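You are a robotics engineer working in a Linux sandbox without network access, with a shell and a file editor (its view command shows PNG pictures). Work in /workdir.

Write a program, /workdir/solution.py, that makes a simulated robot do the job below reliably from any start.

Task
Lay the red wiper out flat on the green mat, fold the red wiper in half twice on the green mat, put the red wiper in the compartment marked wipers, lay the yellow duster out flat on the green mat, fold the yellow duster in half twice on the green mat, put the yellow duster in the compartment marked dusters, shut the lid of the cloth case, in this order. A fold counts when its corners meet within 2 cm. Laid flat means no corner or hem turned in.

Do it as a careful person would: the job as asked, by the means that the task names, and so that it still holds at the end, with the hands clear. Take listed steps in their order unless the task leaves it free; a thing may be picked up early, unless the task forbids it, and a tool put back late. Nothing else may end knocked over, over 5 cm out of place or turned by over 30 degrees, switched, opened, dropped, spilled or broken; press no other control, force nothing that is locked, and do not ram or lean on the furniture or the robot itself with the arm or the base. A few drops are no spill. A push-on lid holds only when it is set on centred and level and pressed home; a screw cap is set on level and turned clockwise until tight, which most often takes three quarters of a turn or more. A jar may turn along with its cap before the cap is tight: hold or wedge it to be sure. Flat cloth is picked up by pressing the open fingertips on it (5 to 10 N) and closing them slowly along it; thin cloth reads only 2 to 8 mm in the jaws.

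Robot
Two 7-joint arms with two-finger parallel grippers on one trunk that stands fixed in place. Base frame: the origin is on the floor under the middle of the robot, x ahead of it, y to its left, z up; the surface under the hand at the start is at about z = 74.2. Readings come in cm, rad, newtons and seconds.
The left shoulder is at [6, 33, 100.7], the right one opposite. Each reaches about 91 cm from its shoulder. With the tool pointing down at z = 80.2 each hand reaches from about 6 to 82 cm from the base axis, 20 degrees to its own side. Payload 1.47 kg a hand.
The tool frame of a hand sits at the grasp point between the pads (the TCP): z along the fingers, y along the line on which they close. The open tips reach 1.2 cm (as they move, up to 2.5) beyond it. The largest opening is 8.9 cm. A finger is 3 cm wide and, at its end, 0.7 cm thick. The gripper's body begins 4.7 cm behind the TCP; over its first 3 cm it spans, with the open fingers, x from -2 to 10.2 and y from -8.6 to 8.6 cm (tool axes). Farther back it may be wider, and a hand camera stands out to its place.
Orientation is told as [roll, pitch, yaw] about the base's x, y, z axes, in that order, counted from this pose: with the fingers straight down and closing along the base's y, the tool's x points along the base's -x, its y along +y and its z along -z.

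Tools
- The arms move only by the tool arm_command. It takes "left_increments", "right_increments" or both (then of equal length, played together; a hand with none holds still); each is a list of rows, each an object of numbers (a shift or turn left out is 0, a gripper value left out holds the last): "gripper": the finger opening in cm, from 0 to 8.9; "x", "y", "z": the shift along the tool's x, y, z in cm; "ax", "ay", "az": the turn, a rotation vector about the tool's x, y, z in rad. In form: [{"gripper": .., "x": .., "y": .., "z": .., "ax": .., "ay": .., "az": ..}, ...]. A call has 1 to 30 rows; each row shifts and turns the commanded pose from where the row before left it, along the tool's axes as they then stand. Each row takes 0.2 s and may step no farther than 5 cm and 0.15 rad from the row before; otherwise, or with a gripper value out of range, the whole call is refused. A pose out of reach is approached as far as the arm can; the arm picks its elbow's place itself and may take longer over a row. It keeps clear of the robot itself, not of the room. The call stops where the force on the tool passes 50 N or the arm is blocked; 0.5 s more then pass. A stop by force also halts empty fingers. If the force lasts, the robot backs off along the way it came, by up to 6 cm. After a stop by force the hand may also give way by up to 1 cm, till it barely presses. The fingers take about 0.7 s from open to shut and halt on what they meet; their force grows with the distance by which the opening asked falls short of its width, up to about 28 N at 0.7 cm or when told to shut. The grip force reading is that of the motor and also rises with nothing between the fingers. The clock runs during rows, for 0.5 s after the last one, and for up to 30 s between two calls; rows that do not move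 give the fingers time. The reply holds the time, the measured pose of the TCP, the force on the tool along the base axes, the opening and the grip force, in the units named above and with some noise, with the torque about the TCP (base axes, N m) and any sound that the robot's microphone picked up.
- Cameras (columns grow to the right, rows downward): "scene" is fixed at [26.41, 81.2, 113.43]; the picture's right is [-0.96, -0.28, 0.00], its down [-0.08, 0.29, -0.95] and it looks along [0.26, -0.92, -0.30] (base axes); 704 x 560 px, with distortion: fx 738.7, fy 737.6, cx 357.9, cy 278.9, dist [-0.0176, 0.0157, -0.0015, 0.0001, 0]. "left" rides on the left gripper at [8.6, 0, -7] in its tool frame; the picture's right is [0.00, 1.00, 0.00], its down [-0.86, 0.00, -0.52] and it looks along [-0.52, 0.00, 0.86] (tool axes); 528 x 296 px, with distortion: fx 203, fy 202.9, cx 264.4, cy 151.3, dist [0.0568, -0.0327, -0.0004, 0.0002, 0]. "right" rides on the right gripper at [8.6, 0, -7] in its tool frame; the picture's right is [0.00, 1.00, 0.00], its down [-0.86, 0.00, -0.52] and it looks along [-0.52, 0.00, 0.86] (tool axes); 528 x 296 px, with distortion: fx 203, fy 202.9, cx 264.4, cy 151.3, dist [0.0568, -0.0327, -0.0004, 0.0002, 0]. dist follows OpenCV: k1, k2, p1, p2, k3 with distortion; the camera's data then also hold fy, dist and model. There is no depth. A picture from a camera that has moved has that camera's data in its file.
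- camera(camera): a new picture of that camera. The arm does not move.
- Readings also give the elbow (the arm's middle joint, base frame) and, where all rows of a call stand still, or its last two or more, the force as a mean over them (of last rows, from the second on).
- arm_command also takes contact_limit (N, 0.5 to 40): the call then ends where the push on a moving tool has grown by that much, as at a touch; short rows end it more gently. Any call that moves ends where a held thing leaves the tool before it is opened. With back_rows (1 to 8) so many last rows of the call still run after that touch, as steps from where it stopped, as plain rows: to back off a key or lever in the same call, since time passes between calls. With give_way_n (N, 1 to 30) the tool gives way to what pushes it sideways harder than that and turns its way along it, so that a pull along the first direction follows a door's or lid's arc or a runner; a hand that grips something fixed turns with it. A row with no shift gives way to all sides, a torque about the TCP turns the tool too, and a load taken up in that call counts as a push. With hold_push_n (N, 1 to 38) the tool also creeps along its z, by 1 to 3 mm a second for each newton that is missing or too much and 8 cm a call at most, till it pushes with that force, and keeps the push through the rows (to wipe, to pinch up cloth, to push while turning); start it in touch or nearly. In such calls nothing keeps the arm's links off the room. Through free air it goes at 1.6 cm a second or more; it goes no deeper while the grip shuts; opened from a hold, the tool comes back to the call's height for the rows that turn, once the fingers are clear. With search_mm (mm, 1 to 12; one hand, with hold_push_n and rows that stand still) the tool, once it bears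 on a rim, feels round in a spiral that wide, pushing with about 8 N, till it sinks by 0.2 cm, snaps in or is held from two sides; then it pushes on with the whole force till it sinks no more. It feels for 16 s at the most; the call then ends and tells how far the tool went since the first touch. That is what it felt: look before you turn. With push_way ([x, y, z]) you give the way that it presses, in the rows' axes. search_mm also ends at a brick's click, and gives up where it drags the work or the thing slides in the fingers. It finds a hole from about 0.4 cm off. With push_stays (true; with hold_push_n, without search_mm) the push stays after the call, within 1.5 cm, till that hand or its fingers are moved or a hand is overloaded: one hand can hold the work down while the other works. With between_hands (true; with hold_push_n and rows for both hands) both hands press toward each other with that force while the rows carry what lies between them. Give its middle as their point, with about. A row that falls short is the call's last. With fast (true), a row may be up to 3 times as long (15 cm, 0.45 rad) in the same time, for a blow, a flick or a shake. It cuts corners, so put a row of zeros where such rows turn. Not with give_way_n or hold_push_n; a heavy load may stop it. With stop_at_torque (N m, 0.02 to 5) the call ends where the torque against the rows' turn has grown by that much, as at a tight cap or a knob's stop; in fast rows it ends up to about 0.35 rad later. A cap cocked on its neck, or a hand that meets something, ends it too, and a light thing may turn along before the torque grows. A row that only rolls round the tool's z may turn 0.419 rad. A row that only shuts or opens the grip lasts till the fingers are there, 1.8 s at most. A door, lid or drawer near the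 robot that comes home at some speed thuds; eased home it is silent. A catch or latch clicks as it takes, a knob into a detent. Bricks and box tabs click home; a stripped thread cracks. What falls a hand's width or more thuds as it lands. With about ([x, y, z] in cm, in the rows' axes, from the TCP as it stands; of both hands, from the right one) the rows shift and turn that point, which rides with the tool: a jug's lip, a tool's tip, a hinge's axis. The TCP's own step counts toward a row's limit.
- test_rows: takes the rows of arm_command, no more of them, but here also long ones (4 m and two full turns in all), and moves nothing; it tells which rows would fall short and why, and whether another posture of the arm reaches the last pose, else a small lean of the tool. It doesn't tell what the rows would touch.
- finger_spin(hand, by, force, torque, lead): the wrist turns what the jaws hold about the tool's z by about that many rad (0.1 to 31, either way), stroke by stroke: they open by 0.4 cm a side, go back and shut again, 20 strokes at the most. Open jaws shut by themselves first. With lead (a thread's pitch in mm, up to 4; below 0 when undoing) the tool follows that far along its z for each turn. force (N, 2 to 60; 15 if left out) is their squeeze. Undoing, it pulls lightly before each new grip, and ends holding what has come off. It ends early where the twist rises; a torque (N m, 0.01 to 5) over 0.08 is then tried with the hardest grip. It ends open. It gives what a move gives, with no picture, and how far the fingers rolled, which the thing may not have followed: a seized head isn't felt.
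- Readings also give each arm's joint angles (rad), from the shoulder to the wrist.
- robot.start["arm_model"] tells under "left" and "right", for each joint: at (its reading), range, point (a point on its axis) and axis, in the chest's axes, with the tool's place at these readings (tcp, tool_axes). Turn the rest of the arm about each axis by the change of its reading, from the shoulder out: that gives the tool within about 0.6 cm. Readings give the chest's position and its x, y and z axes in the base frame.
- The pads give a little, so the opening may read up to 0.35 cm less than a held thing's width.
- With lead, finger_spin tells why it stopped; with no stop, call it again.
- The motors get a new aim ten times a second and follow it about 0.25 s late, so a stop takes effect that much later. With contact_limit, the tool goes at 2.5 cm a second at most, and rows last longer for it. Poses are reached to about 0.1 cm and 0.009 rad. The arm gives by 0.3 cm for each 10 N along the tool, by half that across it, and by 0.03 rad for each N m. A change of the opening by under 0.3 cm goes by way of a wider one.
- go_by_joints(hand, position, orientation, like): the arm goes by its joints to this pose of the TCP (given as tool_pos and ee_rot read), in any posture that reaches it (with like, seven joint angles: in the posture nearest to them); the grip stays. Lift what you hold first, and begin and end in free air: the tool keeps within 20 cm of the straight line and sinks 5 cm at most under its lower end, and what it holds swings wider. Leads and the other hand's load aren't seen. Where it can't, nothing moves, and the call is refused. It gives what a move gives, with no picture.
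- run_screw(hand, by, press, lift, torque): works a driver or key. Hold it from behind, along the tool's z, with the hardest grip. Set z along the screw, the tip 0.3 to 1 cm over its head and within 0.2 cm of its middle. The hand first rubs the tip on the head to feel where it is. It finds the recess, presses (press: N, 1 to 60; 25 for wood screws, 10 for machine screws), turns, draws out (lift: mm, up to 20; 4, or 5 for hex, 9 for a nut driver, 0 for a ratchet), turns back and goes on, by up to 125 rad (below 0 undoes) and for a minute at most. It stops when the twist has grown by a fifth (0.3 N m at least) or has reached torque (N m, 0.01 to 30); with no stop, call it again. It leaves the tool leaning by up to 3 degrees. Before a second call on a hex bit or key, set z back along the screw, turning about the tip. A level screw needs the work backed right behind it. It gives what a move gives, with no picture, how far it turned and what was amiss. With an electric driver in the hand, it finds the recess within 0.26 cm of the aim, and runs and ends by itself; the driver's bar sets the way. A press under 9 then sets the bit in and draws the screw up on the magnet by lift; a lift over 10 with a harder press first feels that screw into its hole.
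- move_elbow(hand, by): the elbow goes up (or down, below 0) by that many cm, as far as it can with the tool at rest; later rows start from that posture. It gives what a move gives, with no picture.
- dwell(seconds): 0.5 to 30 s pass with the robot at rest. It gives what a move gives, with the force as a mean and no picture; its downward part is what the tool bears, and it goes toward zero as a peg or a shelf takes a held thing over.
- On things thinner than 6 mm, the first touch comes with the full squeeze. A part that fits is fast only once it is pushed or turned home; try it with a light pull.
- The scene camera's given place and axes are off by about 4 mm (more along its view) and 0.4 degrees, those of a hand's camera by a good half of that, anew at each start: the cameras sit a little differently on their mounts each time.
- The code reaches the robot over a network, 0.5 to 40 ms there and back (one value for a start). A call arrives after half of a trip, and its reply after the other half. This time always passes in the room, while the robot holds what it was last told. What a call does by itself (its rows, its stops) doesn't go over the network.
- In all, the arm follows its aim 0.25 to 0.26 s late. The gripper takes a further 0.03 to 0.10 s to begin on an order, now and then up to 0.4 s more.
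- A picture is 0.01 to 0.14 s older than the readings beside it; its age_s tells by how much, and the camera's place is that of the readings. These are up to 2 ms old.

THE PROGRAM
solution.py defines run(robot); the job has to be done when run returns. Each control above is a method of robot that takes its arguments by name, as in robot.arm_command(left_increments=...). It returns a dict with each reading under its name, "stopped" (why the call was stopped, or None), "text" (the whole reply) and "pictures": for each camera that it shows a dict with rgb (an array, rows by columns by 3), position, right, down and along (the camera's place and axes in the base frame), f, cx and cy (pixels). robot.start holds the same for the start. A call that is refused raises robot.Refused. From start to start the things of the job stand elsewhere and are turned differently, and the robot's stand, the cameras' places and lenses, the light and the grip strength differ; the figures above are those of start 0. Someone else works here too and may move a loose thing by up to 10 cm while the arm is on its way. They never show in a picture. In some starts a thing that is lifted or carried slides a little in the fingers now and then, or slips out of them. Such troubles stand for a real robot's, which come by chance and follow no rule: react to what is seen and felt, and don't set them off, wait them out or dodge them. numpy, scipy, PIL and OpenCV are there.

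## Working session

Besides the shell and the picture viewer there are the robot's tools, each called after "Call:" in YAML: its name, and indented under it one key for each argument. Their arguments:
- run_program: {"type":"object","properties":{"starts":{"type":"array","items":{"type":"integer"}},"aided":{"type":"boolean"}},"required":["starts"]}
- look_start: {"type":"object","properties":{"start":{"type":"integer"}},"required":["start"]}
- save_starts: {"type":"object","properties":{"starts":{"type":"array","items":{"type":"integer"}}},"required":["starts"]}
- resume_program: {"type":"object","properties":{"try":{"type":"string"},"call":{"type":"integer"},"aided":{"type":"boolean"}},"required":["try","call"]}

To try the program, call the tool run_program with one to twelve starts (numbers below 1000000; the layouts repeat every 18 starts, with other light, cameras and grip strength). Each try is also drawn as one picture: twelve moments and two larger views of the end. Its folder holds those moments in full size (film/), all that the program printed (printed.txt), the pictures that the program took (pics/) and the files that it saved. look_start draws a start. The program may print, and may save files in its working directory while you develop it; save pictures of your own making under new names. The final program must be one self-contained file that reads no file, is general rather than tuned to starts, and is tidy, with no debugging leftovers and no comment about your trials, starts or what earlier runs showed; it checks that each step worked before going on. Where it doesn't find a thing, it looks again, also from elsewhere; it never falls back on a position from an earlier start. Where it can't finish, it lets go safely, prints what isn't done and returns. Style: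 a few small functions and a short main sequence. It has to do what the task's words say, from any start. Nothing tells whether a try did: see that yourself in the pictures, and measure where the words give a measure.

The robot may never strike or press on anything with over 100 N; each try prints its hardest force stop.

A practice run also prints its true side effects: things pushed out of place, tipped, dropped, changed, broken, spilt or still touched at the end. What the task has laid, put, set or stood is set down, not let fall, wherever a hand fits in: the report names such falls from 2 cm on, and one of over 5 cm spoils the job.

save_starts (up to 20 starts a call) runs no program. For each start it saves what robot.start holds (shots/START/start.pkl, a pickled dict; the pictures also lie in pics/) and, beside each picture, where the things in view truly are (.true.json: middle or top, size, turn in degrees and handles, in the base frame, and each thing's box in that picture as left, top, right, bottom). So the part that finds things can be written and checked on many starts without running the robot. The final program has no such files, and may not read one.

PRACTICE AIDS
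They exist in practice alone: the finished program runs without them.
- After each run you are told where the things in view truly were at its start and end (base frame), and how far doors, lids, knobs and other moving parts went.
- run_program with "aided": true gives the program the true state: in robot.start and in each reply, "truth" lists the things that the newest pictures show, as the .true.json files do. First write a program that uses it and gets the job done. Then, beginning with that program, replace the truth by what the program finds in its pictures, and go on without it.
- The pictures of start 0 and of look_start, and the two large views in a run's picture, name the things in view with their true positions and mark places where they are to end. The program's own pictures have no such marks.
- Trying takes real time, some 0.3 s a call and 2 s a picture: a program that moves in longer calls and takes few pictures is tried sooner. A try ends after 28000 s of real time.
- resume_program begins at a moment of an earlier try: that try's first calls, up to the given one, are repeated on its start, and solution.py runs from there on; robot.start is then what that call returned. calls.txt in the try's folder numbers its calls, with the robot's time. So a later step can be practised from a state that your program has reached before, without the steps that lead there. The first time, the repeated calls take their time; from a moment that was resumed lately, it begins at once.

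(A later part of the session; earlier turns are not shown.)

View /workdir/dev/sheet0.png

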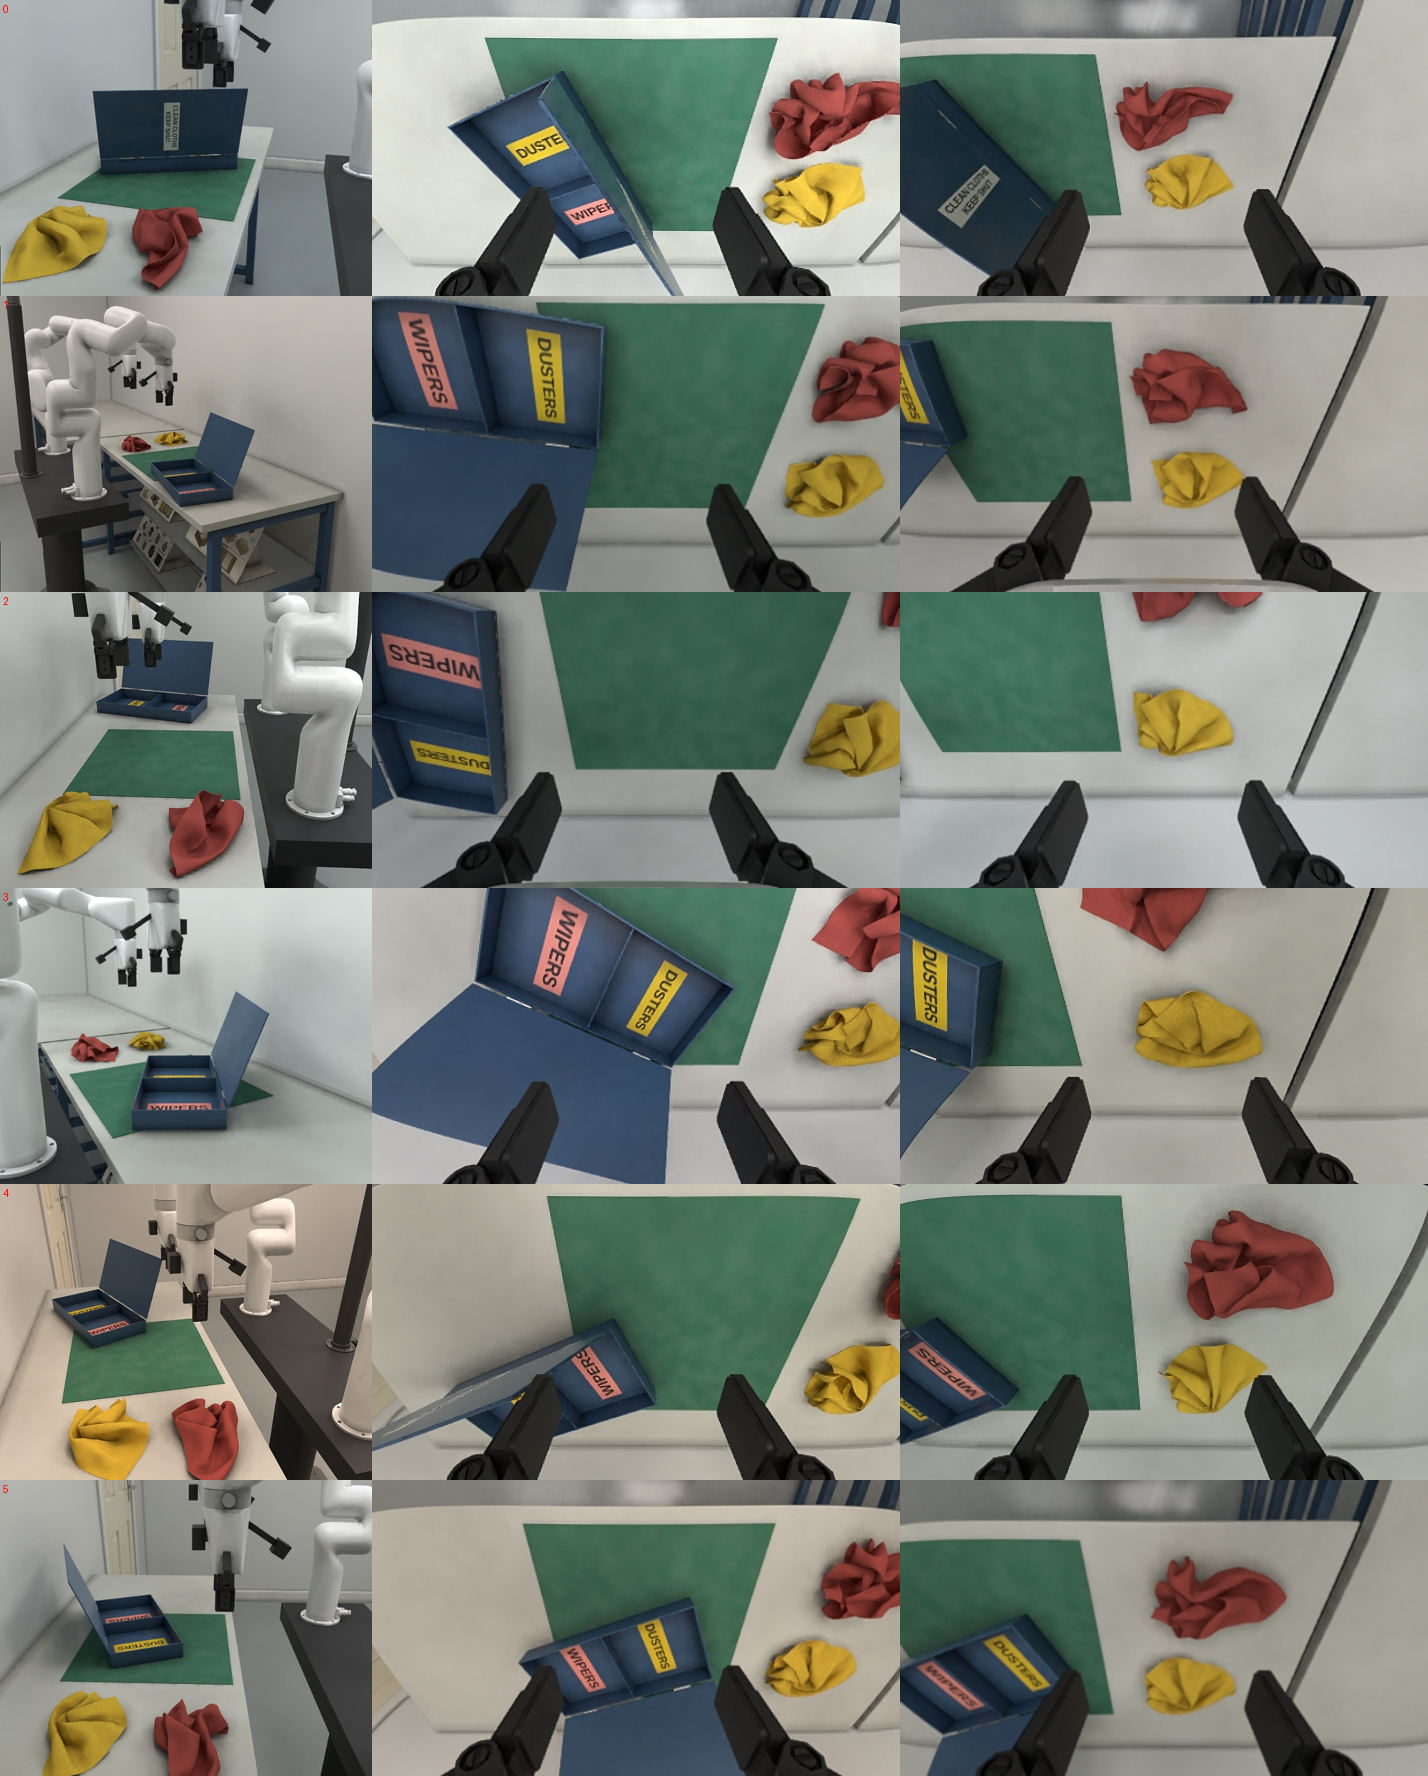

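View /workdir/dev/sheet1.png

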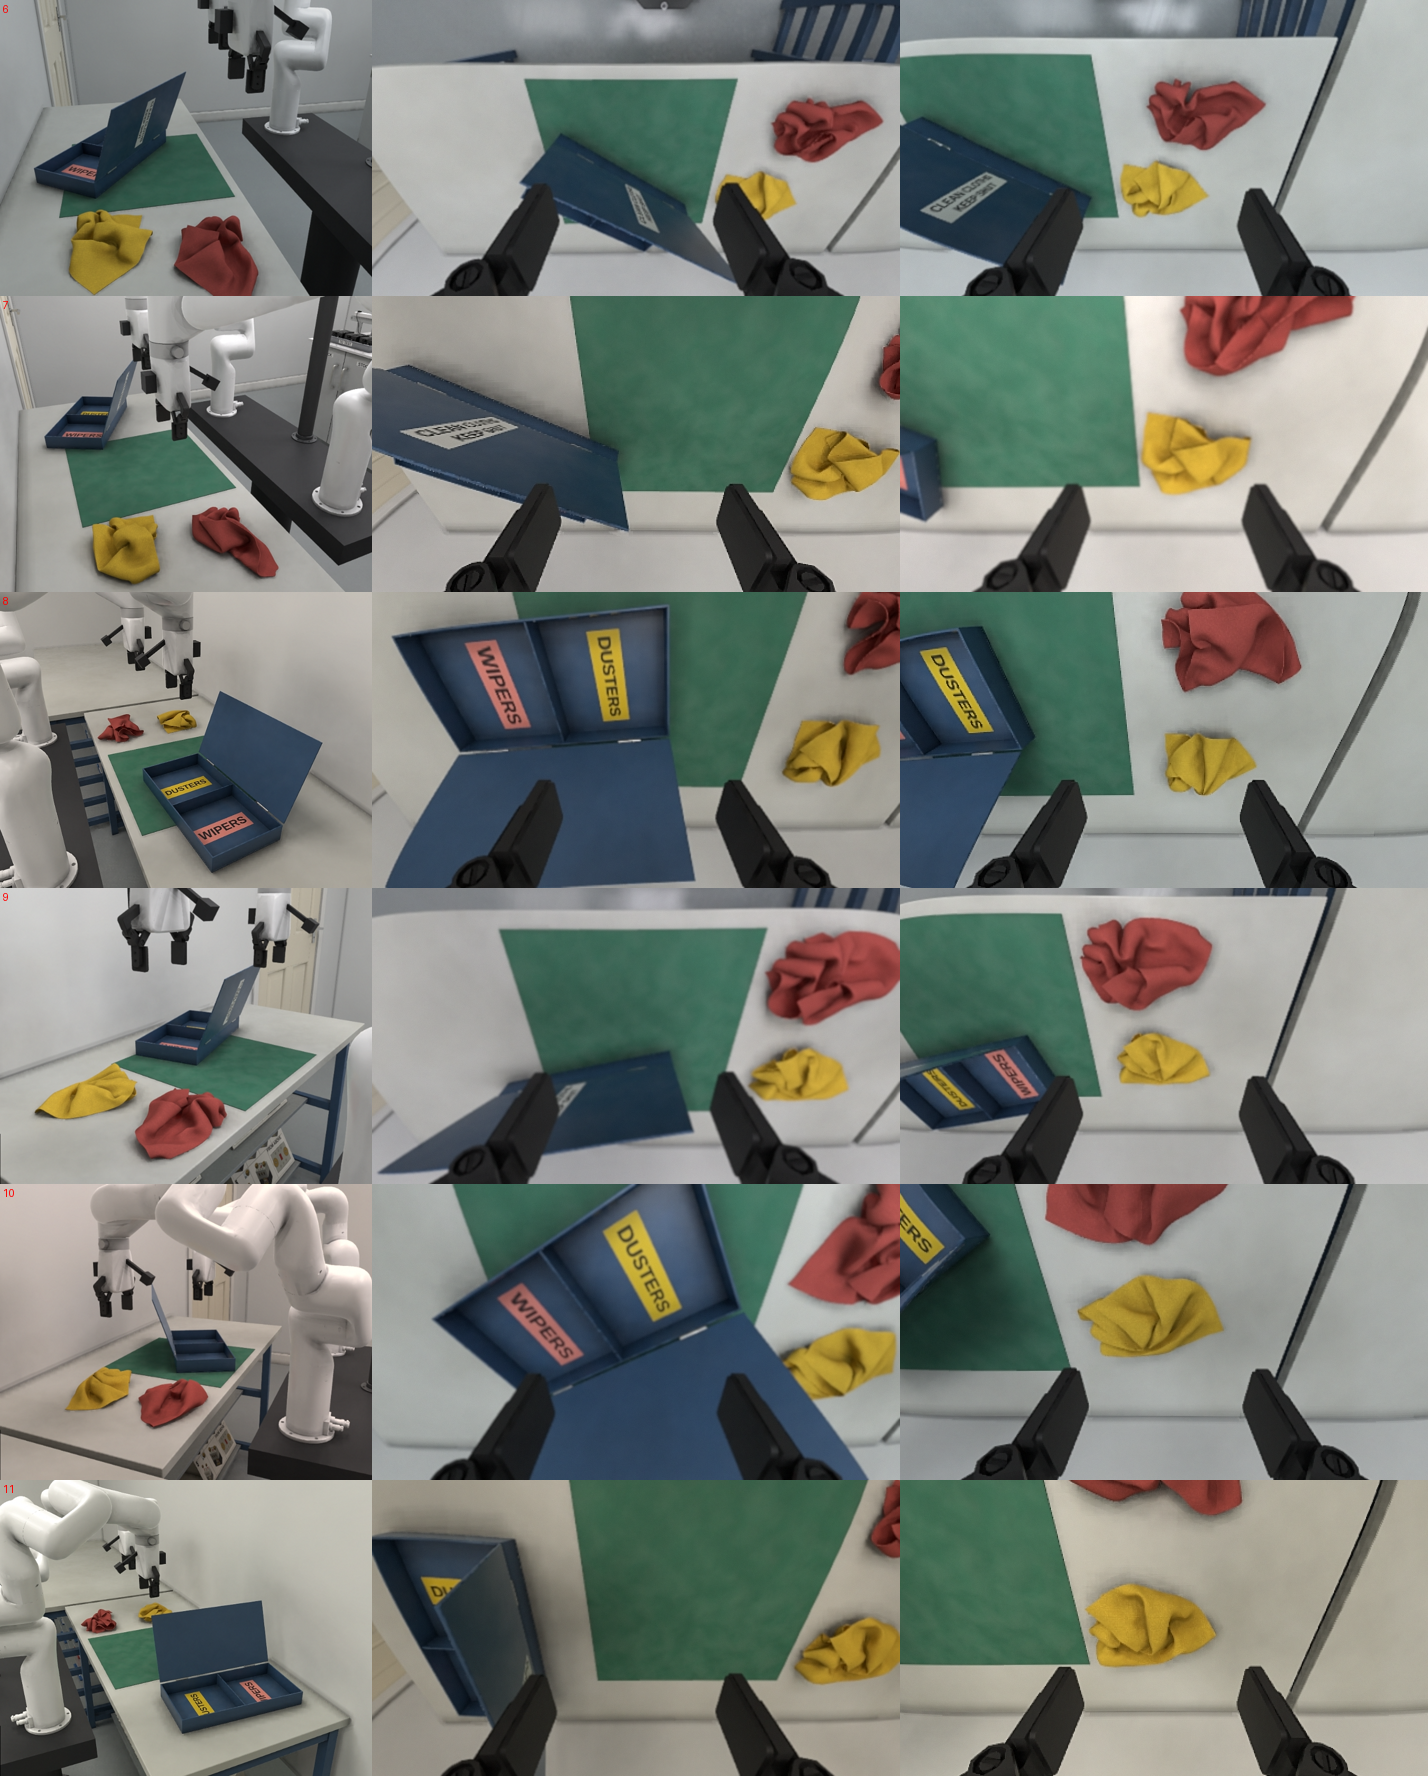

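View /workdir/dev/sheet2.png

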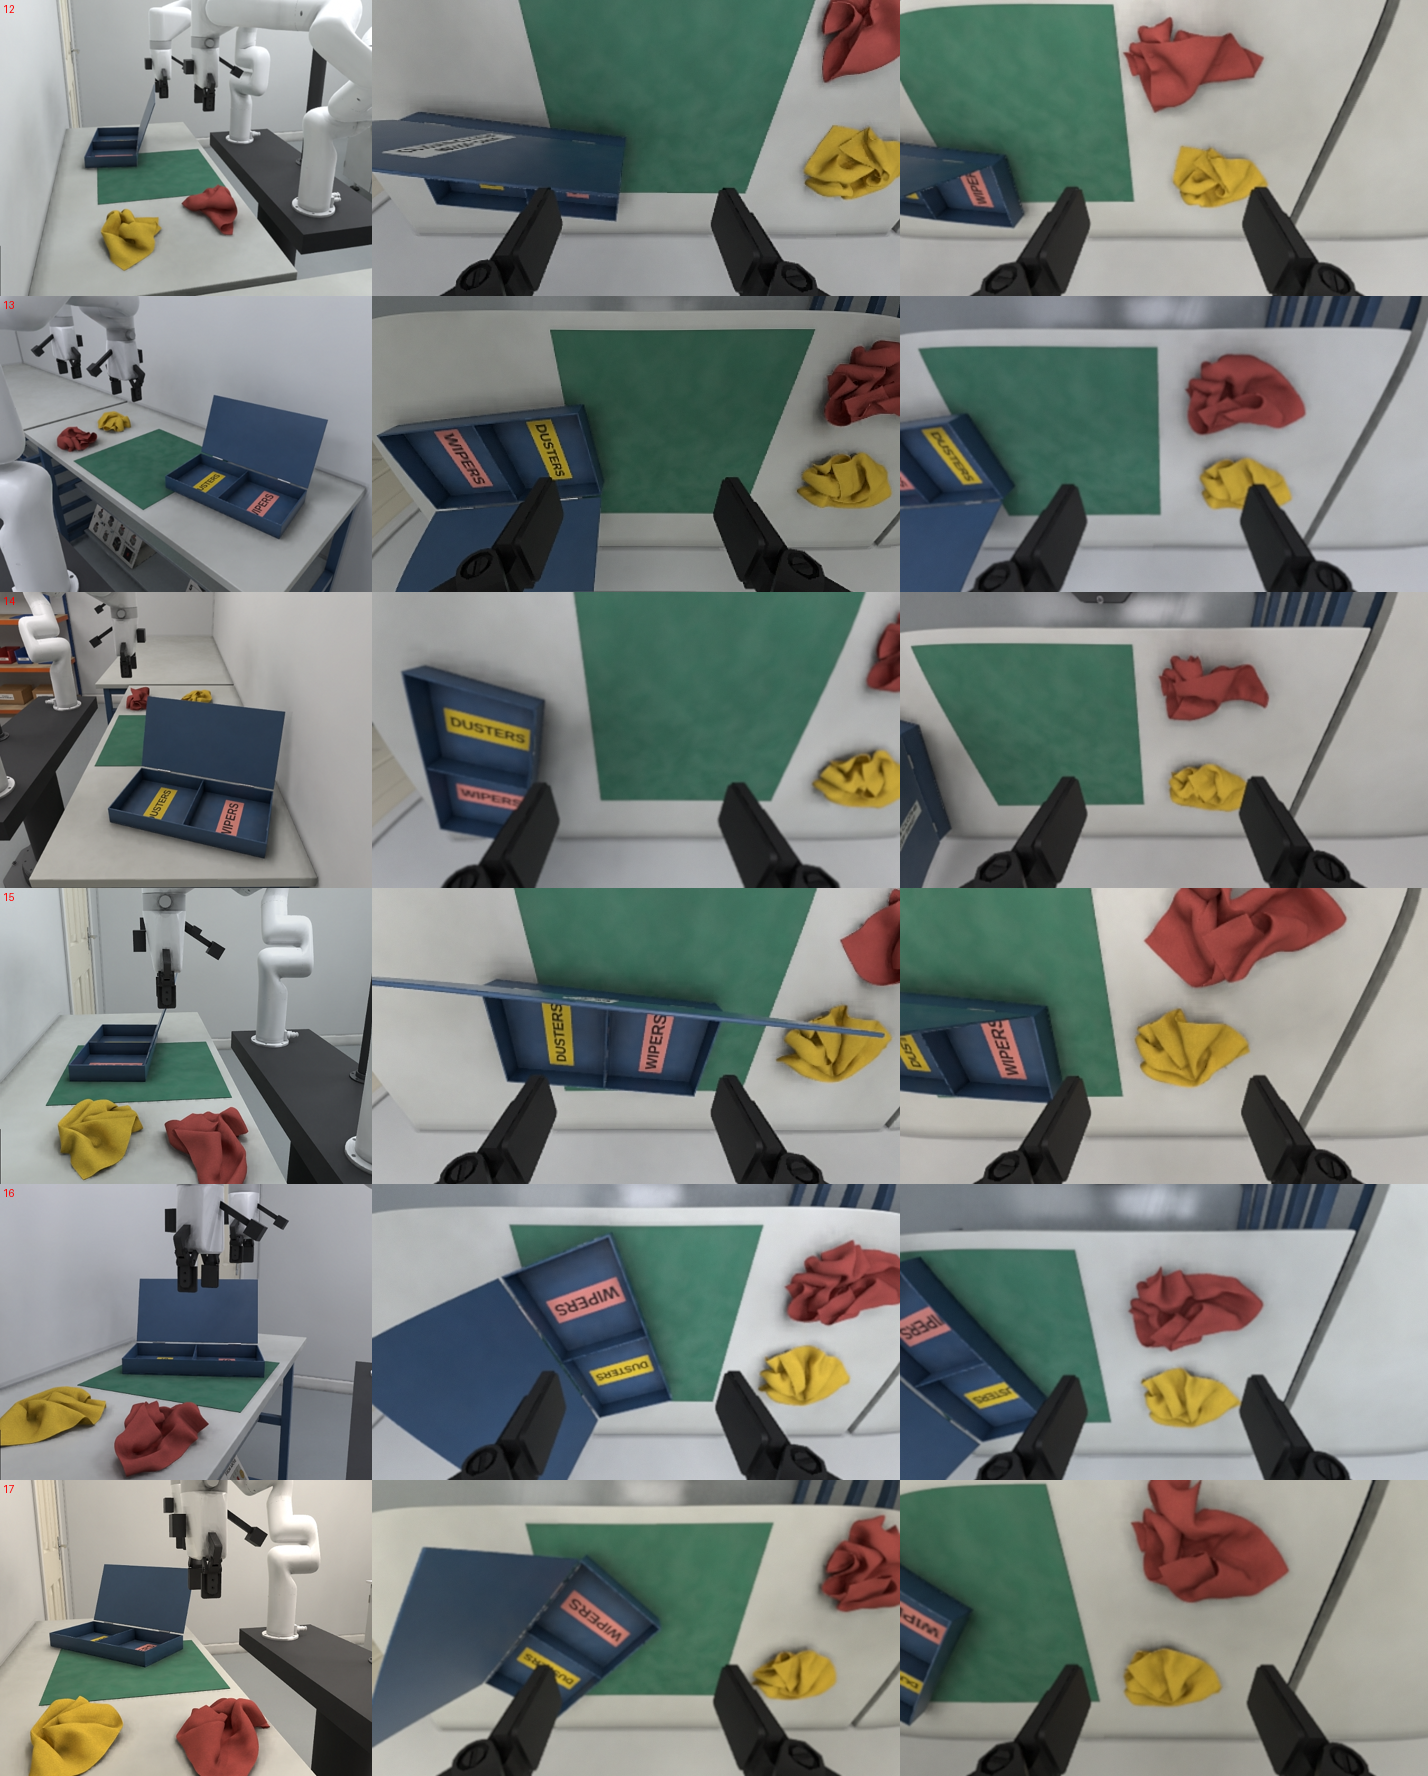

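```bash
cd /workdir; cat > dev/truths.py <<'E'
import json,pickle
for s in range(18):
    th={}
    for c in ['scene','left','right']:
        for t in json.load(open(f'shots/{s}/pics/000_{c}.true.json'))['things']:
            th[t['name']]=t
    st=pickle.load(open(f'shots/{s}/start.pkl','rb'))
    print('==',s, st['left_tool_pos'],st['right_tool_pos'],st['chest position'], st['scene']['position'] if 'scene' in st else st['pictures']['scene']['position'])
    for n,t in sorted(th.items()):
        print('  ',n,{k:v for k,v in t.items() if k not in('name','box','moves','tilt')})
E
python3 dev/truths.py | cut -c1-220
```

```text
== 0 [41.86, 19.73, 108.67] [44.29, -13.39, 101.21] [-0.0, 0.01, 100.7] [ 26.41  81.2  113.43]
   cloth case {'centre': [63.2, -25.9, 76.4], 'size': [19.4, 38.4, 4.5], 'yaw': 113.0, 'foot_top_z': [74.2, 78.7]}
   cloth case lid {'centre': [57.8, -13.5, 88.9], 'handles': [[56.5, -10.4, 98.1]], 'axis': [-0.92, -0.4, 0.0], 'pivot': [59.3, -16.8, 78.9], 'now': 110.0, 'shut_open': [0.0, 110.0]}
   compartment marked dusters {'top': [54.5, -29.7, 74.6], 'size': [18.6, 18.6], 'yaw': 113.0}
   compartment marked wipers {'top': [71.9, -22.1, 74.6], 'size': [18.6, 18.6], 'yaw': 113.0}
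   green mat {'top': [58.7, -14.0, 74.2], 'size': [42.0, 42.5], 'yaw': -90.0}
   red wiper {'centre': [48.5, 18.7, 75.9], 'corners': [[44.7, 33.2, 74.9], [43.5, 11.4, 74.2], [55.6, 12.3, 76.8], [47.4, 32.3, 74.9]], 'top_z': 79.9}
   yellow duster {'centre': [67.9, 23.5, 76.0], 'corners': [[59.5, 30.4, 75.4], [63.6, 15.0, 75.1], [73.8, 17.3, 74.2], [69.6, 38.0, 74.1]], 'top_z': 80.3}
== 1 [41.27, 20.95, 107.11] [43.56, -15.63, 103.5] [-0.01, -0.02, 100.72] [ -22.85 -166.85  125.58]
   cloth case {'centre': [42.3, -40.1, 76.4], 'size': [19.4, 38.4, 4.5], 'yaw': -8.0, 'foot_top_z': [74.0, 78.8]}
   cloth case lid {'centre': [55.7, -42.0, 88.8], 'handles': [[59.0, -42.5, 98.0]], 'axis': [0.13, 0.99, 0.01], 'pivot': [52.1, -41.4, 78.8], 'now': 110.0, 'shut_open': [0.0, 110.0]}
   compartment marked dusters {'top': [43.6, -30.7, 74.6], 'size': [18.6, 18.6], 'yaw': -8.0}
   compartment marked wipers {'top': [41.0, -49.5, 74.5], 'size': [18.6, 18.6], 'yaw': -8.0}
   green mat {'top': [53.8, -9.0, 74.2], 'size': [42.0, 42.5], 'yaw': -90.0}
   red wiper {'centre': [43.1, 23.7, 76.0], 'corners': [[39.5, 31.4, 74.1], [40.7, 14.6, 76.4], [50.2, 17.7, 74.4], [47.4, 37.5, 75.9]], 'top_z': 79.9}
   yellow duster {'centre': [67.2, 27.4, 75.8], 'corners': [[58.9, 33.4, 74.1], [61.1, 17.8, 74.2], [74.0, 21.7, 74.1], [67.9, 42.6, 74.1]], 'top_z': 80.0}
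== 2 [46.71, 42.21, 107.71] [46.18, 2.94, 100.87] [-0.0, 0.0, 100.7] [ 28.84 106.38 121.5 ]
   cloth case {'centre': [52.8, -31.1, 76.2], 'size': [19.4, 38.4, 4.5], 'yaw': -106.0, 'foot_top_z': [74.0, 78.5]}
   compartment marked dusters {'top': [61.9, -33.7, 74.4], 'size': [18.6, 18.6], 'yaw': -106.0}
   compartment marked wipers {'top': [43.7, -28.5, 74.4], 'size': [18.6, 18.6], 'yaw': -106.0}
   green mat {'top': [43.8, 11.0, 74.2], 'size': [42.0, 42.5], 'yaw': -90.0}
   red wiper {'centre': [30.3, 44.1, 76.2], 'corners': [[26.9, 51.3, 75.5], [26.4, 36.4, 74.7], [38.4, 38.8, 75.8], [34.9, 57.7, 74.9]], 'top_z': 83.2}
   yellow duster {'centre': [58.2, 44.0, 76.0], 'corners': [[55.3, 55.3, 74.1], [50.3, 36.0, 74.1], [63.1, 37.4, 74.5], [63.2, 58.1, 74.1]], 'top_z': 79.8}
== 3 [47.87, 23.71, 99.38] [43.11, -16.92, 105.95] [0.01, 0.01, 100.71] [  5.49 -94.69 109.49]
   cloth case {'centre': [44.5, -21.9, 76.4], 'size': [19.4, 38.4, 4.5], 'yaw': -28.0, 'foot_top_z': [74.2, 78.7]}
   cloth case lid {'centre': [56.4, -28.3, 88.9], 'handles': [[59.4, -29.9, 98.1]], 'axis': [0.48, 0.88, 0.0], 'pivot': [53.2, -26.6, 78.9], 'now': 110.0, 'shut_open': [0.0, 110.0]}
   compartment marked dusters {'top': [49.0, -13.5, 74.6], 'size': [18.6, 18.6], 'yaw': -28.0}
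   compartment marked wipers {'top': [40.0, -30.2, 74.6], 'size': [18.6, 18.6], 'yaw': -28.0}
   green mat {'top': [43.8, -14.0, 74.2], 'size': [42.0, 42.5], 'yaw': -90.0}
   red wiper {'centre': [33.7, 24.1, 76.1], 'corners': [[26.1, 22.0, 75.7], [38.4, 12.4, 74.1], [43.4, 23.0, 74.8], [31.0, 38.3, 74.7]], 'top_z': 81.2}
   yellow duster {'centre': [56.7, 27.2, 75.5], 'corners': [[50.4, 20.3, 76.4], [60.6, 18.6, 74.4], [60.4, 41.1, 75.8], [55.3, 39.3, 74.4]], 'top_z': 78.7}
== 4 [42.68, 17.89, 100.21] [42.65, -17.96, 100.33] [-0.0, -0.0, 100.7] [ 58.83  86.31 129.91]
   cloth case {'centre': [67.1, -35.4, 76.4], 'size': [19.4, 38.4, 4.5], 'yaw': -155.0, 'foot_top_z': [74.0, 78.8]}
   cloth case lid {'centre': [54.9, -41.2, 88.8], 'handles': [[51.8, -42.7, 98.0]], 'axis': [0.42, -0.91, -0.01], 'pivot': [58.1, -39.6, 78.8], 'now': 110.0, 'shut_open': [0.0, 110.0]}
   compartment marked dusters {'top': [71.1, -44.0, 74.5], 'size': [18.6, 18.6], 'yaw': -155.0}
   compartment marked wipers {'top': [63.1, -26.8, 74.6], 'size': [18.6, 18.6], 'yaw': -155.0}
   green mat {'top': [53.8, -9.0, 74.2], 'size': [42.0, 42.5], 'yaw': -90.0}
   red wiper {'centre': [41.8, 29.9, 76.0], 'corners': [[40.4, 40.9, 75.1], [37.6, 22.1, 75.2], [49.0, 23.6, 76.4], [45.6, 44.1, 75.6]], 'top_z': 80.0}
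   yellow duster {'centre': [64.9, 25.8, 76.0], 'corners': [[54.9, 28.6, 75.7], [60.9, 16.4, 76.4], [71.9, 21.3, 74.1], [61.7, 39.1, 74.1]], 'top_z': 79.8}
== 5 [41.53, 20.39, 102.44] [43.48, -15.94, 105.71] [-0.01, -0.02, 100.72] [ 44.84  83.37 126.16]
   cloth case {'centre': [66.0, -20.1, 76.4], 'size': [19.4, 38.4, 4.5], 'yaw': 20.0, 'foot_top_z': [74.2, 78.7]}
   cloth case lid {'centre': [78.7, -15.4, 88.9], 'handles': [[81.8, -14.2, 98.1]], 'axis': [-0.35, 0.94, 0.0], 'pivot': [75.3, -16.6, 78.9], 'now': 110.0, 'shut_open': [0.0, 110.0]}
   compartment marked dusters {'top': [62.7, -11.2, 74.6], 'size': [18.6, 18.6], 'yaw': 20.0}
   compartment marked wipers {'top': [69.3, -29.0, 74.6], 'size': [18.6, 18.6], 'yaw': 20.0}
   green mat {'top': [58.8, -14.0, 74.2], 'size': [42.0, 42.5], 'yaw': -90.0}
   red wiper {'centre': [47.2, 27.3, 76.3], 'corners': [[40.4, 21.7, 74.1], [49.3, 17.9, 77.7], [49.5, 38.8, 76.9], [46.4, 41.6, 75.5]], 'top_z': 80.6}
   yellow duster {'centre': [69.1, 23.6, 75.7], 'corners': [[64.0, 33.3, 74.2], [64.0, 16.2, 76.7], [73.8, 16.9, 74.2], [72.7, 37.5, 74.1]], 'top_z': 78.9}
== 6 [41.79, 19.88, 107.66] [36.93, -13.02, 109.04] [-0.0, 0.01, 100.71] [ 65.41  81.9  124.07]
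   cloth case lid {'centre': [57.4, -12.4, 88.9], 'handles': [[54.7, -10.4, 98.1]], 'axis': [-0.59, -0.81, 0.0], 'pivot': [60.3, -14.5, 78.9], 'now': 110.0, 'shut_open': [0.0, 110.0]}
   compartment marked wipers {'top': [73.9, -12.7, 74.6], 'size': [18.6, 18.6], 'yaw': 144.0}
   green mat {'top': [58.8, -14.0, 74.2], 'size': [42.0, 42.5], 'yaw': -90.0}
   red wiper {'centre': [48.2, 25.9, 75.8], 'corners': [[42.5, 18.5, 74.5], [53.0, 19.1, 75.0], [56.3, 30.3, 75.3], [46.2, 40.1, 75.0]], 'top_z': 79.9}
   yellow duster {'centre': [69.2, 18.3, 75.8], 'corners': [[61.2, 10.2, 74.2], [75.0, 11.4, 74.1], [71.7, 32.0, 74.1], [63.6, 26.2, 74.5]], 'top_z': 79.9}
== 7 [48.5, 22.37, 100.05] [43.71, -15.21, 103.86] [0.01, 0.01, 100.68] [ 70.91  85.57 131.25]
   cloth case {'centre': [58.5, -40.7, 76.4], 'size': [19.4, 38.4, 4.5], 'yaw': 154.0, 'foot_top_z': [74.0, 78.7]}
   cloth case lid {'centre': [46.3, -34.8, 88.8], 'handles': [[43.3, -33.4, 98.0]], 'axis': [-0.44, -0.9, -0.01], 'pivot': [49.6, -36.4, 78.8], 'now': 110.0, 'shut_open': [0.0, 110.0]}
   compartment marked dusters {'top': [54.3, -49.2, 74.5], 'size': [18.6, 18.6], 'yaw': 154.0}
   compartment marked wipers {'top': [62.7, -32.1, 74.6], 'size': [18.6, 18.6], 'yaw': 154.0}
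   green mat {'top': [48.8, -4.0, 74.2], 'size': [42.0, 42.5], 'yaw': -90.0}
   red wiper {'centre': [39.5, 33.1, 75.9], 'corners': [[33.8, 45.8, 74.1], [34.5, 26.2, 74.5], [44.7, 25.6, 76.3], [39.3, 46.0, 75.6]], 'top_z': 80.5}
   yellow duster {'centre': [61.4, 27.5, 76.0], 'corners': [[52.8, 19.2, 74.2], [66.3, 19.8, 74.3], [68.8, 32.6, 75.0], [57.2, 37.4, 75.1]], 'top_z': 80.3}
== 8 [42.02, 19.39, 103.17] [44.66, -12.18, 103.45] [-0.01, -0.01, 100.68] [ 14.46 -84.76 128.85]
   cloth case {'centre': [45.8, -26.4, 76.4], 'size': [19.4, 38.4, 4.5], 'yaw': 5.0, 'foot_top_z': [74.2, 78.7]}
   cloth case lid {'centre': [59.3, -25.2, 88.9], 'handles': [[62.6, -24.9, 98.1]], 'axis': [-0.09, 1.0, 0.0], 'pivot': [55.7, -25.5, 78.9], 'now': 110.0, 'shut_open': [0.0, 110.0]}
   compartment marked dusters {'top': [45.0, -16.9, 74.6], 'size': [18.6, 18.6], 'yaw': 5.0}
   compartment marked wipers {'top': [46.6, -35.9, 74.6], 'size': [18.6, 18.6], 'yaw': 5.0}
   green mat {'top': [48.8, -9.0, 74.2], 'size': [42.0, 42.5], 'yaw': -90.0}
   red wiper {'centre': [35.8, 27.7, 75.9], 'corners': [[26.3, 24.6, 75.1], [35.9, 19.1, 75.7], [42.6, 38.1, 76.1], [40.2, 41.5, 75.0]], 'top_z': 79.5}
   yellow duster {'centre': [60.5, 26.7, 76.1], 'corners': [[54.5, 34.3, 74.1], [52.9, 19.4, 74.1], [65.5, 20.3, 74.1], [61.3, 39.7, 74.1]], 'top_z': 79.5}
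== 9 [45.89, 23.67, 107.17] [44.23, -13.62, 103.52] [0.01, -0.01, 100.69] [  2.45  73.04 115.82]
   cloth case {'centre': [74.3, -22.8, 76.4], 'size': [19.4, 38.4, 4.5], 'yaw': -167.0, 'foot_top_z': [74.2, 78.7]}
   cloth case lid {'centre': [61.1, -25.9, 88.9], 'handles': [[57.9, -26.7, 98.1]], 'axis': [0.23, -0.97, 0.0], 'pivot': [64.7, -25.1, 78.9], 'now': 110.0, 'shut_open': [0.0, 110.0]}
   compartment marked dusters {'top': [76.5, -32.0, 74.6], 'size': [18.6, 18.6], 'yaw': -167.0}
   compartment marked wipers {'top': [72.1, -13.6, 74.6], 'size': [18.6, 18.6], 'yaw': -167.0}
   green mat {'top': [58.8, -14.0, 74.2], 'size': [42.0, 42.5], 'yaw': -90.0}
   red wiper {'centre': [45.4, 18.0, 75.9], 'corners': [[39.1, 28.4, 74.2], [44.2, 8.5, 74.2], [51.4, 11.8, 76.1], [45.6, 31.1, 76.1]], 'top_z': 79.5}
   yellow duster {'centre': [67.2, 21.4, 75.8], 'corners': [[59.1, 18.7, 75.5], [70.9, 13.2, 74.1], [72.4, 35.1, 74.1], [67.8, 34.0, 74.7]], 'top_z': 79.2}
== 10 [54.63, 36.43, 99.91] [46.18, -3.12, 98.22] [-0.02, -0.01, 100.7] [ -1.39 120.45 119.35]
   cloth case {'centre': [50.3, -10.0, 76.4], 'size': [19.4, 38.4, 4.5], 'yaw': 29.0, 'foot_top_z': [74.2, 78.7]}
   cloth case lid {'centre': [62.2, -3.5, 88.9], 'handles': [[65.1, -1.9, 98.1]], 'axis': [-0.48, 0.88, 0.0], 'pivot': [59.0, -5.2, 78.9], 'now': 110.0, 'shut_open': [0.0, 110.0]}
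   compartment marked dusters {'top': [45.7, -1.7, 74.6], 'size': [18.6, 18.6], 'yaw': 29.0}
   compartment marked wipers {'top': [54.9, -18.3, 74.6], 'size': [18.6, 18.6], 'yaw': 29.0}
   green mat {'top': [53.7, -4.0, 74.2], 'size': [42.0, 42.5], 'yaw': -90.0}
   red wiper {'centre': [41.6, 31.8, 75.6], 'corners': [[33.5, 25.4, 74.6], [47.6, 19.7, 74.1], [50.4, 34.1, 74.9], [39.2, 46.7, 74.7]], 'top_z': 79.3}
   yellow duster {'centre': [63.4, 32.0, 75.8], 'corners': [[55.6, 40.5, 75.0], [59.8, 22.5, 77.0], [69.9, 26.8, 74.2], [64.9, 47.2, 74.4]], 'top_z': 79.7}
== 11 [51.15, 31.98, 99.3] [43.51, -15.85, 102.91] [0.0, 0.0, 100.69] [   3.35 -131.7   142.14]
   cloth case {'centre': [57.8, -45.7, 76.2], 'size': [19.4, 38.4, 4.5], 'yaw': 86.0, 'foot_top_z': [74.0, 78.5]}
   cloth case lid {'centre': [58.8, -32.2, 88.7], 'handles': [[59.0, -28.8, 97.9]], 'axis': [-1.0, 0.07, 0.0], 'pivot': [58.5, -35.8, 78.7], 'now': 110.0, 'shut_open': [0.0, 110.0]}
   compartment marked dusters {'top': [48.3, -45.0, 74.4], 'size': [18.6, 18.6], 'yaw': 86.0}
   compartment marked wipers {'top': [67.3, -46.3, 74.4], 'size': [18.6, 18.6], 'yaw': 86.0}
   green mat {'top': [48.8, -4.0, 74.2], 'size': [42.0, 42.5], 'yaw': -90.0}
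   red wiper {'centre': [35.8, 28.7, 76.1], 'corners': [[26.9, 27.1, 76.6], [38.5, 20.5, 74.8], [43.5, 38.9, 75.4], [42.0, 42.2, 74.2]], 'top_z': 80.0}
   yellow duster {'centre': [61.2, 28.0, 75.9], 'corners': [[54.1, 22.6, 75.9], [66.2, 19.5, 74.2], [65.5, 37.4, 74.6], [59.8, 40.0, 74.8]], 'top_z': 78.9}
== 12 [38.86, 25.09, 106.55] [45.58, -8.14, 103.08] [0.01, 0.0, 100.71] [ 66.44 127.18 131.25]
   cloth case {'centre': [62.2, -30.7, 76.4], 'size': [19.4, 38.4, 4.5], 'yaw': 172.0, 'foot_top_z': [74.0, 78.8]}
   cloth case lid {'centre': [48.8, -29.0, 88.8], 'handles': [[45.5, -28.6, 98.0]], 'axis': [-0.13, -0.99, -0.01], 'pivot': [52.4, -29.4, 78.9], 'now': 110.0, 'shut_open': [0.0, 110.0]}
   compartment marked wipers {'top': [63.5, -21.3, 74.6], 'size': [18.6, 18.6], 'yaw': 172.0}
   green mat {'top': [48.8, -4.0, 74.2], 'size': [42.0, 42.5], 'yaw': -90.0}
   red wiper {'centre': [35.9, 27.3, 76.0], 'corners': [[31.4, 35.6, 76.6], [34.0, 18.1, 76.2], [44.9, 23.0, 74.7], [36.3, 42.0, 74.4]], 'top_z': 79.9}
   yellow duster {'centre': [61.7, 36.9, 75.8], 'corners': [[52.8, 28.6, 74.2], [67.2, 29.4, 74.1], [65.9, 48.6, 74.1], [63.0, 50.3, 74.1]], 'top_z': 79.6}
== 13 [42.56, 18.17, 106.37] [44.92, -11.15, 104.57] [-0.01, 0.01, 100.71] [ -4.63 -84.86 130.17]
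   cloth case {'centre': [61.5, -39.2, 76.4], 'size': [19.4, 38.4, 4.5], 'yaw': 7.0, 'foot_top_z': [74.0, 78.7]}
   cloth case lid {'centre': [75.0, -37.6, 88.8], 'handles': [[78.3, -37.3, 98.0]], 'axis': [-0.12, 0.99, 0.01], 'pivot': [71.3, -38.0, 78.8], 'now': 110.0, 'shut_open': [0.0, 110.0]}
   compartment marked dusters {'top': [60.4, -29.7, 74.6], 'size': [18.6, 18.6], 'yaw': 7.0}
   compartment marked wipers {'top': [62.7, -48.6, 74.5], 'size': [18.6, 18.6], 'yaw': 7.0}
   green mat {'top': [58.8, -4.0, 74.2], 'size': [42.0, 42.5], 'yaw': -90.0}
   red wiper {'centre': [46.0, 31.0, 76.0], 'corners': [[42.6, 39.8, 74.9], [40.1, 24.8, 74.1], [52.4, 24.2, 77.1], [49.4, 45.6, 75.4]], 'top_z': 79.4}
   yellow duster {'centre': [68.6, 36.2, 75.8], 'corners': [[66.1, 46.9, 74.1], [62.9, 26.8, 75.0], [71.7, 27.8, 74.1], [72.4, 50.0, 75.6]], 'top_z': 79.4}
== 14 [36.99, 27.84, 109.08] [44.95, -10.98, 103.69] [0.0, -0.02, 100.7] [  62.47 -106.79  128.96]
   cloth case lid {'centre': [68.5, -29.9, 88.7], 'handles': [[69.6, -26.7, 97.9]], 'axis': [-0.95, 0.31, 0.0], 'pivot': [67.4, -33.3, 78.7], 'now': 110.0, 'shut_open': [0.0, 110.0]}
   compartment marked dusters {'top': [55.4, -39.9, 74.4], 'size': [18.6, 18.6], 'yaw': 72.0}
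   compartment marked wipers {'top': [73.5, -45.7, 74.4], 'size': [18.6, 18.6], 'yaw': 72.0}
   green mat {'top': [53.7, 1.0, 74.2], 'size': [42.0, 42.5], 'yaw': -90.0}
   red wiper {'centre': [40.0, 35.6, 76.2], 'corners': [[35.9, 43.7, 78.5], [37.8, 26.7, 75.5], [46.6, 28.9, 75.8], [43.4, 48.8, 75.4]], 'top_z': 81.1}
   yellow duster {'centre': [67.6, 38.7, 75.8], 'corners': [[66.1, 49.9, 74.1], [62.3, 29.8, 74.5], [69.6, 29.5, 74.1], [72.5, 52.4, 75.4]], 'top_z': 79.6}
== 15 [43.15, 16.75, 100.59] [42.56, -18.16, 102.63] [0.0, 0.02, 100.71] [ 45.85  86.4  113.99]
   cloth case {'centre': [55.3, -23.7, 76.4], 'size': [19.4, 38.4, 4.5], 'yaw': 174.0, 'foot_top_z': [74.2, 78.7]}
   cloth case lid {'centre': [41.9, -22.2, 88.9], 'handles': [[38.5, -21.8, 98.1]], 'axis': [-0.11, -0.99, 0.0], 'pivot': [45.5, -22.6, 78.9], 'now': 110.0, 'shut_open': [0.0, 110.0]}
   compartment marked dusters {'top': [54.3, -33.1, 74.6], 'size': [18.6, 18.6], 'yaw': 174.0}
   compartment marked wipers {'top': [56.3, -14.2, 74.6], 'size': [18.6, 18.6], 'yaw': 174.0}
   red wiper {'centre': [35.9, 26.4, 76.0], 'corners': [[31.5, 36.2, 75.5], [37.5, 13.6, 74.1], [43.8, 21.0, 75.8], [35.6, 40.8, 75.9]], 'top_z': 79.9}
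   yellow duster {'centre': [56.9, 20.0, 75.8], 'corners': [[49.3, 16.1, 75.8], [60.7, 11.7, 74.2], [62.7, 26.3, 74.5], [57.6, 33.7, 74.1]], 'top_z': 78.5}
== 16 [41.23, 21.04, 101.82] [44.19, -13.8, 105.67] [-0.01, -0.02, 100.7] [ 16.41  81.64 106.09]
   cloth case {'centre': [59.7, -20.8, 76.4], 'size': [19.4, 38.4, 4.5], 'yaw': -70.0, 'foot_top_z': [74.2, 78.7]}
   cloth case lid {'centre': [64.2, -33.5, 88.9], 'handles': [[65.3, -36.7, 98.1]], 'axis': [0.94, 0.33, 0.0], 'pivot': [63.0, -30.1, 78.9], 'now': 110.0, 'shut_open': [0.0, 110.0]}
   compartment marked dusters {'top': [68.7, -17.6, 74.6], 'size': [18.6, 18.6], 'yaw': -70.0}
   compartment marked wipers {'top': [50.8, -24.0, 74.6], 'size': [18.6, 18.6], 'yaw': -70.0}
   green mat {'top': [58.8, -14.0, 74.2], 'size': [42.0, 42.5], 'yaw': -90.0}
   red wiper {'centre': [47.6, 23.5, 76.1], 'corners': [[41.9, 33.0, 74.3], [43.1, 16.2, 74.1], [53.8, 16.8, 76.8], [46.0, 37.9, 76.0]], 'top_z': 79.8}
   yellow duster {'centre': [70.6, 24.9, 75.9], 'corners': [[64.7, 32.3, 74.6], [65.0, 15.8, 75.4], [75.2, 17.6, 74.1], [73.1, 40.0, 74.1]], 'top_z': 79.0}
== 17 [48.24, 22.88, 100.57] [43.38, -16.14, 106.47] [-0.0, -0.01, 100.72] [ 64.11  84.41 109.04]
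   cloth case {'centre': [63.0, -31.4, 76.4], 'size': [19.4, 38.4, 4.5], 'yaw': -133.0, 'foot_top_z': [74.2, 78.7]}
   cloth case lid {'centre': [53.7, -41.2, 88.9], 'handles': [[51.4, -43.7, 98.1]], 'axis': [0.73, -0.69, 0.0], 'pivot': [56.2, -38.6, 78.9], 'now': 110.0, 'shut_open': [0.0, 110.0]}
   compartment marked dusters {'top': [69.9, -37.9, 74.6], 'size': [18.6, 18.6], 'yaw': -133.0}
   compartment marked wipers {'top': [56.1, -24.9, 74.6], 'size': [18.6, 18.6], 'yaw': -133.0}
   green mat {'top': [58.8, -14.0, 74.2], 'size': [42.0, 42.5], 'yaw': -90.0}
   red wiper {'centre': [45.5, 27.3, 75.8], 'corners': [[35.9, 25.9, 74.1], [41.8, 18.0, 76.0], [52.8, 36.4, 74.8], [48.7, 42.1, 74.6]], 'top_z': 79.7}
   yellow duster {'centre': [71.5, 21.8, 75.9], 'corners': [[67.0, 30.5, 74.5], [66.4, 15.2, 76.9], [75.3, 14.4, 74.2], [77.0, 35.2, 74.1]], 'top_z': 79.5}
```

```bash
cd /workdir; cat > dev/base.py <<'E'
import time, pickle, os
import cv2
import numpy as np
from scipy.spatial.transform import Rotation as Rot

DOWN = np.diag([-1.0, 1.0, -1.0])


def pose(yaw=0.0, pitch=0.0, roll=0.0):
    return Rot.from_euler("z", yaw).as_matrix() @ Rot.from_euler("xy", [roll, pitch]).as_matrix() @ DOWN


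class Rig:
    def __init__(self, robot):
        self.robot = robot
        self.last = robot.start
        self.aim = {h: self.measured(h) for h in ("left", "right")}

    def measured(self, h):
        return (np.array(self.last[h + "_tool_pos"], float),
                Rot.from_euler("xyz", self.last[h + "_ee_rot"]).as_matrix() @ DOWN)

    def call(self, name, **kw):
        t = time.time()
        self.last = getattr(self.robot, name)(**kw)
        r = self.last
        print(f"[{name} {time.time()-t:.1f}s t={r.get('time_s')} stop={r.get('stopped')} pics={list(r.get('pictures',{}))}]",
              *[f"{h[0]}:{r.get(h+'_tool_pos')} f={r.get(h+'_ft_force')} w={r.get(h+'_gripper_width')} g={r.get(h+'_grip_force')}" for h in ('left','right')])
        return r

    def move(self, step=4.0, turn=0.13, grip=None, n=1, **kw):
        goals = {h: kw.pop(h) for h in ("left", "right") if h in kw}
        for h, (p, R) in goals.items():
            p0, R0 = self.aim[h]
            R = R0 if R is None else R
            goals[h] = (np.array(p, float), R)
            n = max(n, int(np.ceil(np.linalg.norm(p - p0) / step)), int(np.ceil(Rot.from_matrix(R0.T @ R).magnitude() / turn)))
        rows = {}
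        for h, (p, R) in goals.items():
            p0, R0 = self.aim[h]
            w = Rot.from_matrix(R0.T @ R).as_rotvec() / n
            rows[h] = []
            for i in range(n):
                d = (R0 @ Rot.from_rotvec(w * i).as_matrix()).T @ (p - p0) / n
                row = dict(zip(("x", "y", "z", "ax", "ay", "az"), map(float, [*d, *w])))
                if grip is not None:
                    row["gripper"] = grip
                rows[h].append(row)
        for i in range(0, n, 30):
            r = self.call("arm_command", **{h + "_increments": rows[h][i:i + 30] for h in rows}, **kw)
            if r["stopped"]:
                break
        for h in goals:
            self.aim[h] = self.measured(h) if r["stopped"] else goals[h]
        return r

    def pic(self, cam):
        r = self.robot.camera(camera=cam)
        if 'truth' in r:
            self.truth = r['truth']
        return r["pictures"][cam]
E
cat > dev/e1.py <<'E'
def run(robot):
    print(os.getcwd(), os.listdir('.'), os.path.exists('/workdir/dev/base.py'))
    g = Rig(robot)
    T = robot.start['truth']
    print(type(T), T)
    T = T['things'] if isinstance(T, dict) else T
    red = [t for t in T if t['name']=='red wiper'][0]
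    c = np.array(red['centre'])
    r = g.move(left=([c[0]-3, c[1], 97], pose(0, 0.3)))
    print(r['text']); print([k for k in r])
    t=time.time(); g.pic('left'); print('pic', time.time()-t, g.truth)
    g.move(left=([c[0], c[1], 84], pose()), grip=6)
    r = g.move(left=([c[0], c[1], 73], pose()), step=1, contact_limit=4)
    print(r['text'])
    r = g.call('arm_command', left_increments=[{'gripper':0}])
    print(r['text'])
    g.move(left=([45, 15, 112], pose()))
    g.move(right=([45, -18, 95], pose(np.pi/2, -0.9)))
    g.pic('scene'); g.pic('right'); print(g.truth)
E
cat dev/base.py dev/e1.py > solution.py
```

```text
(no output)
```

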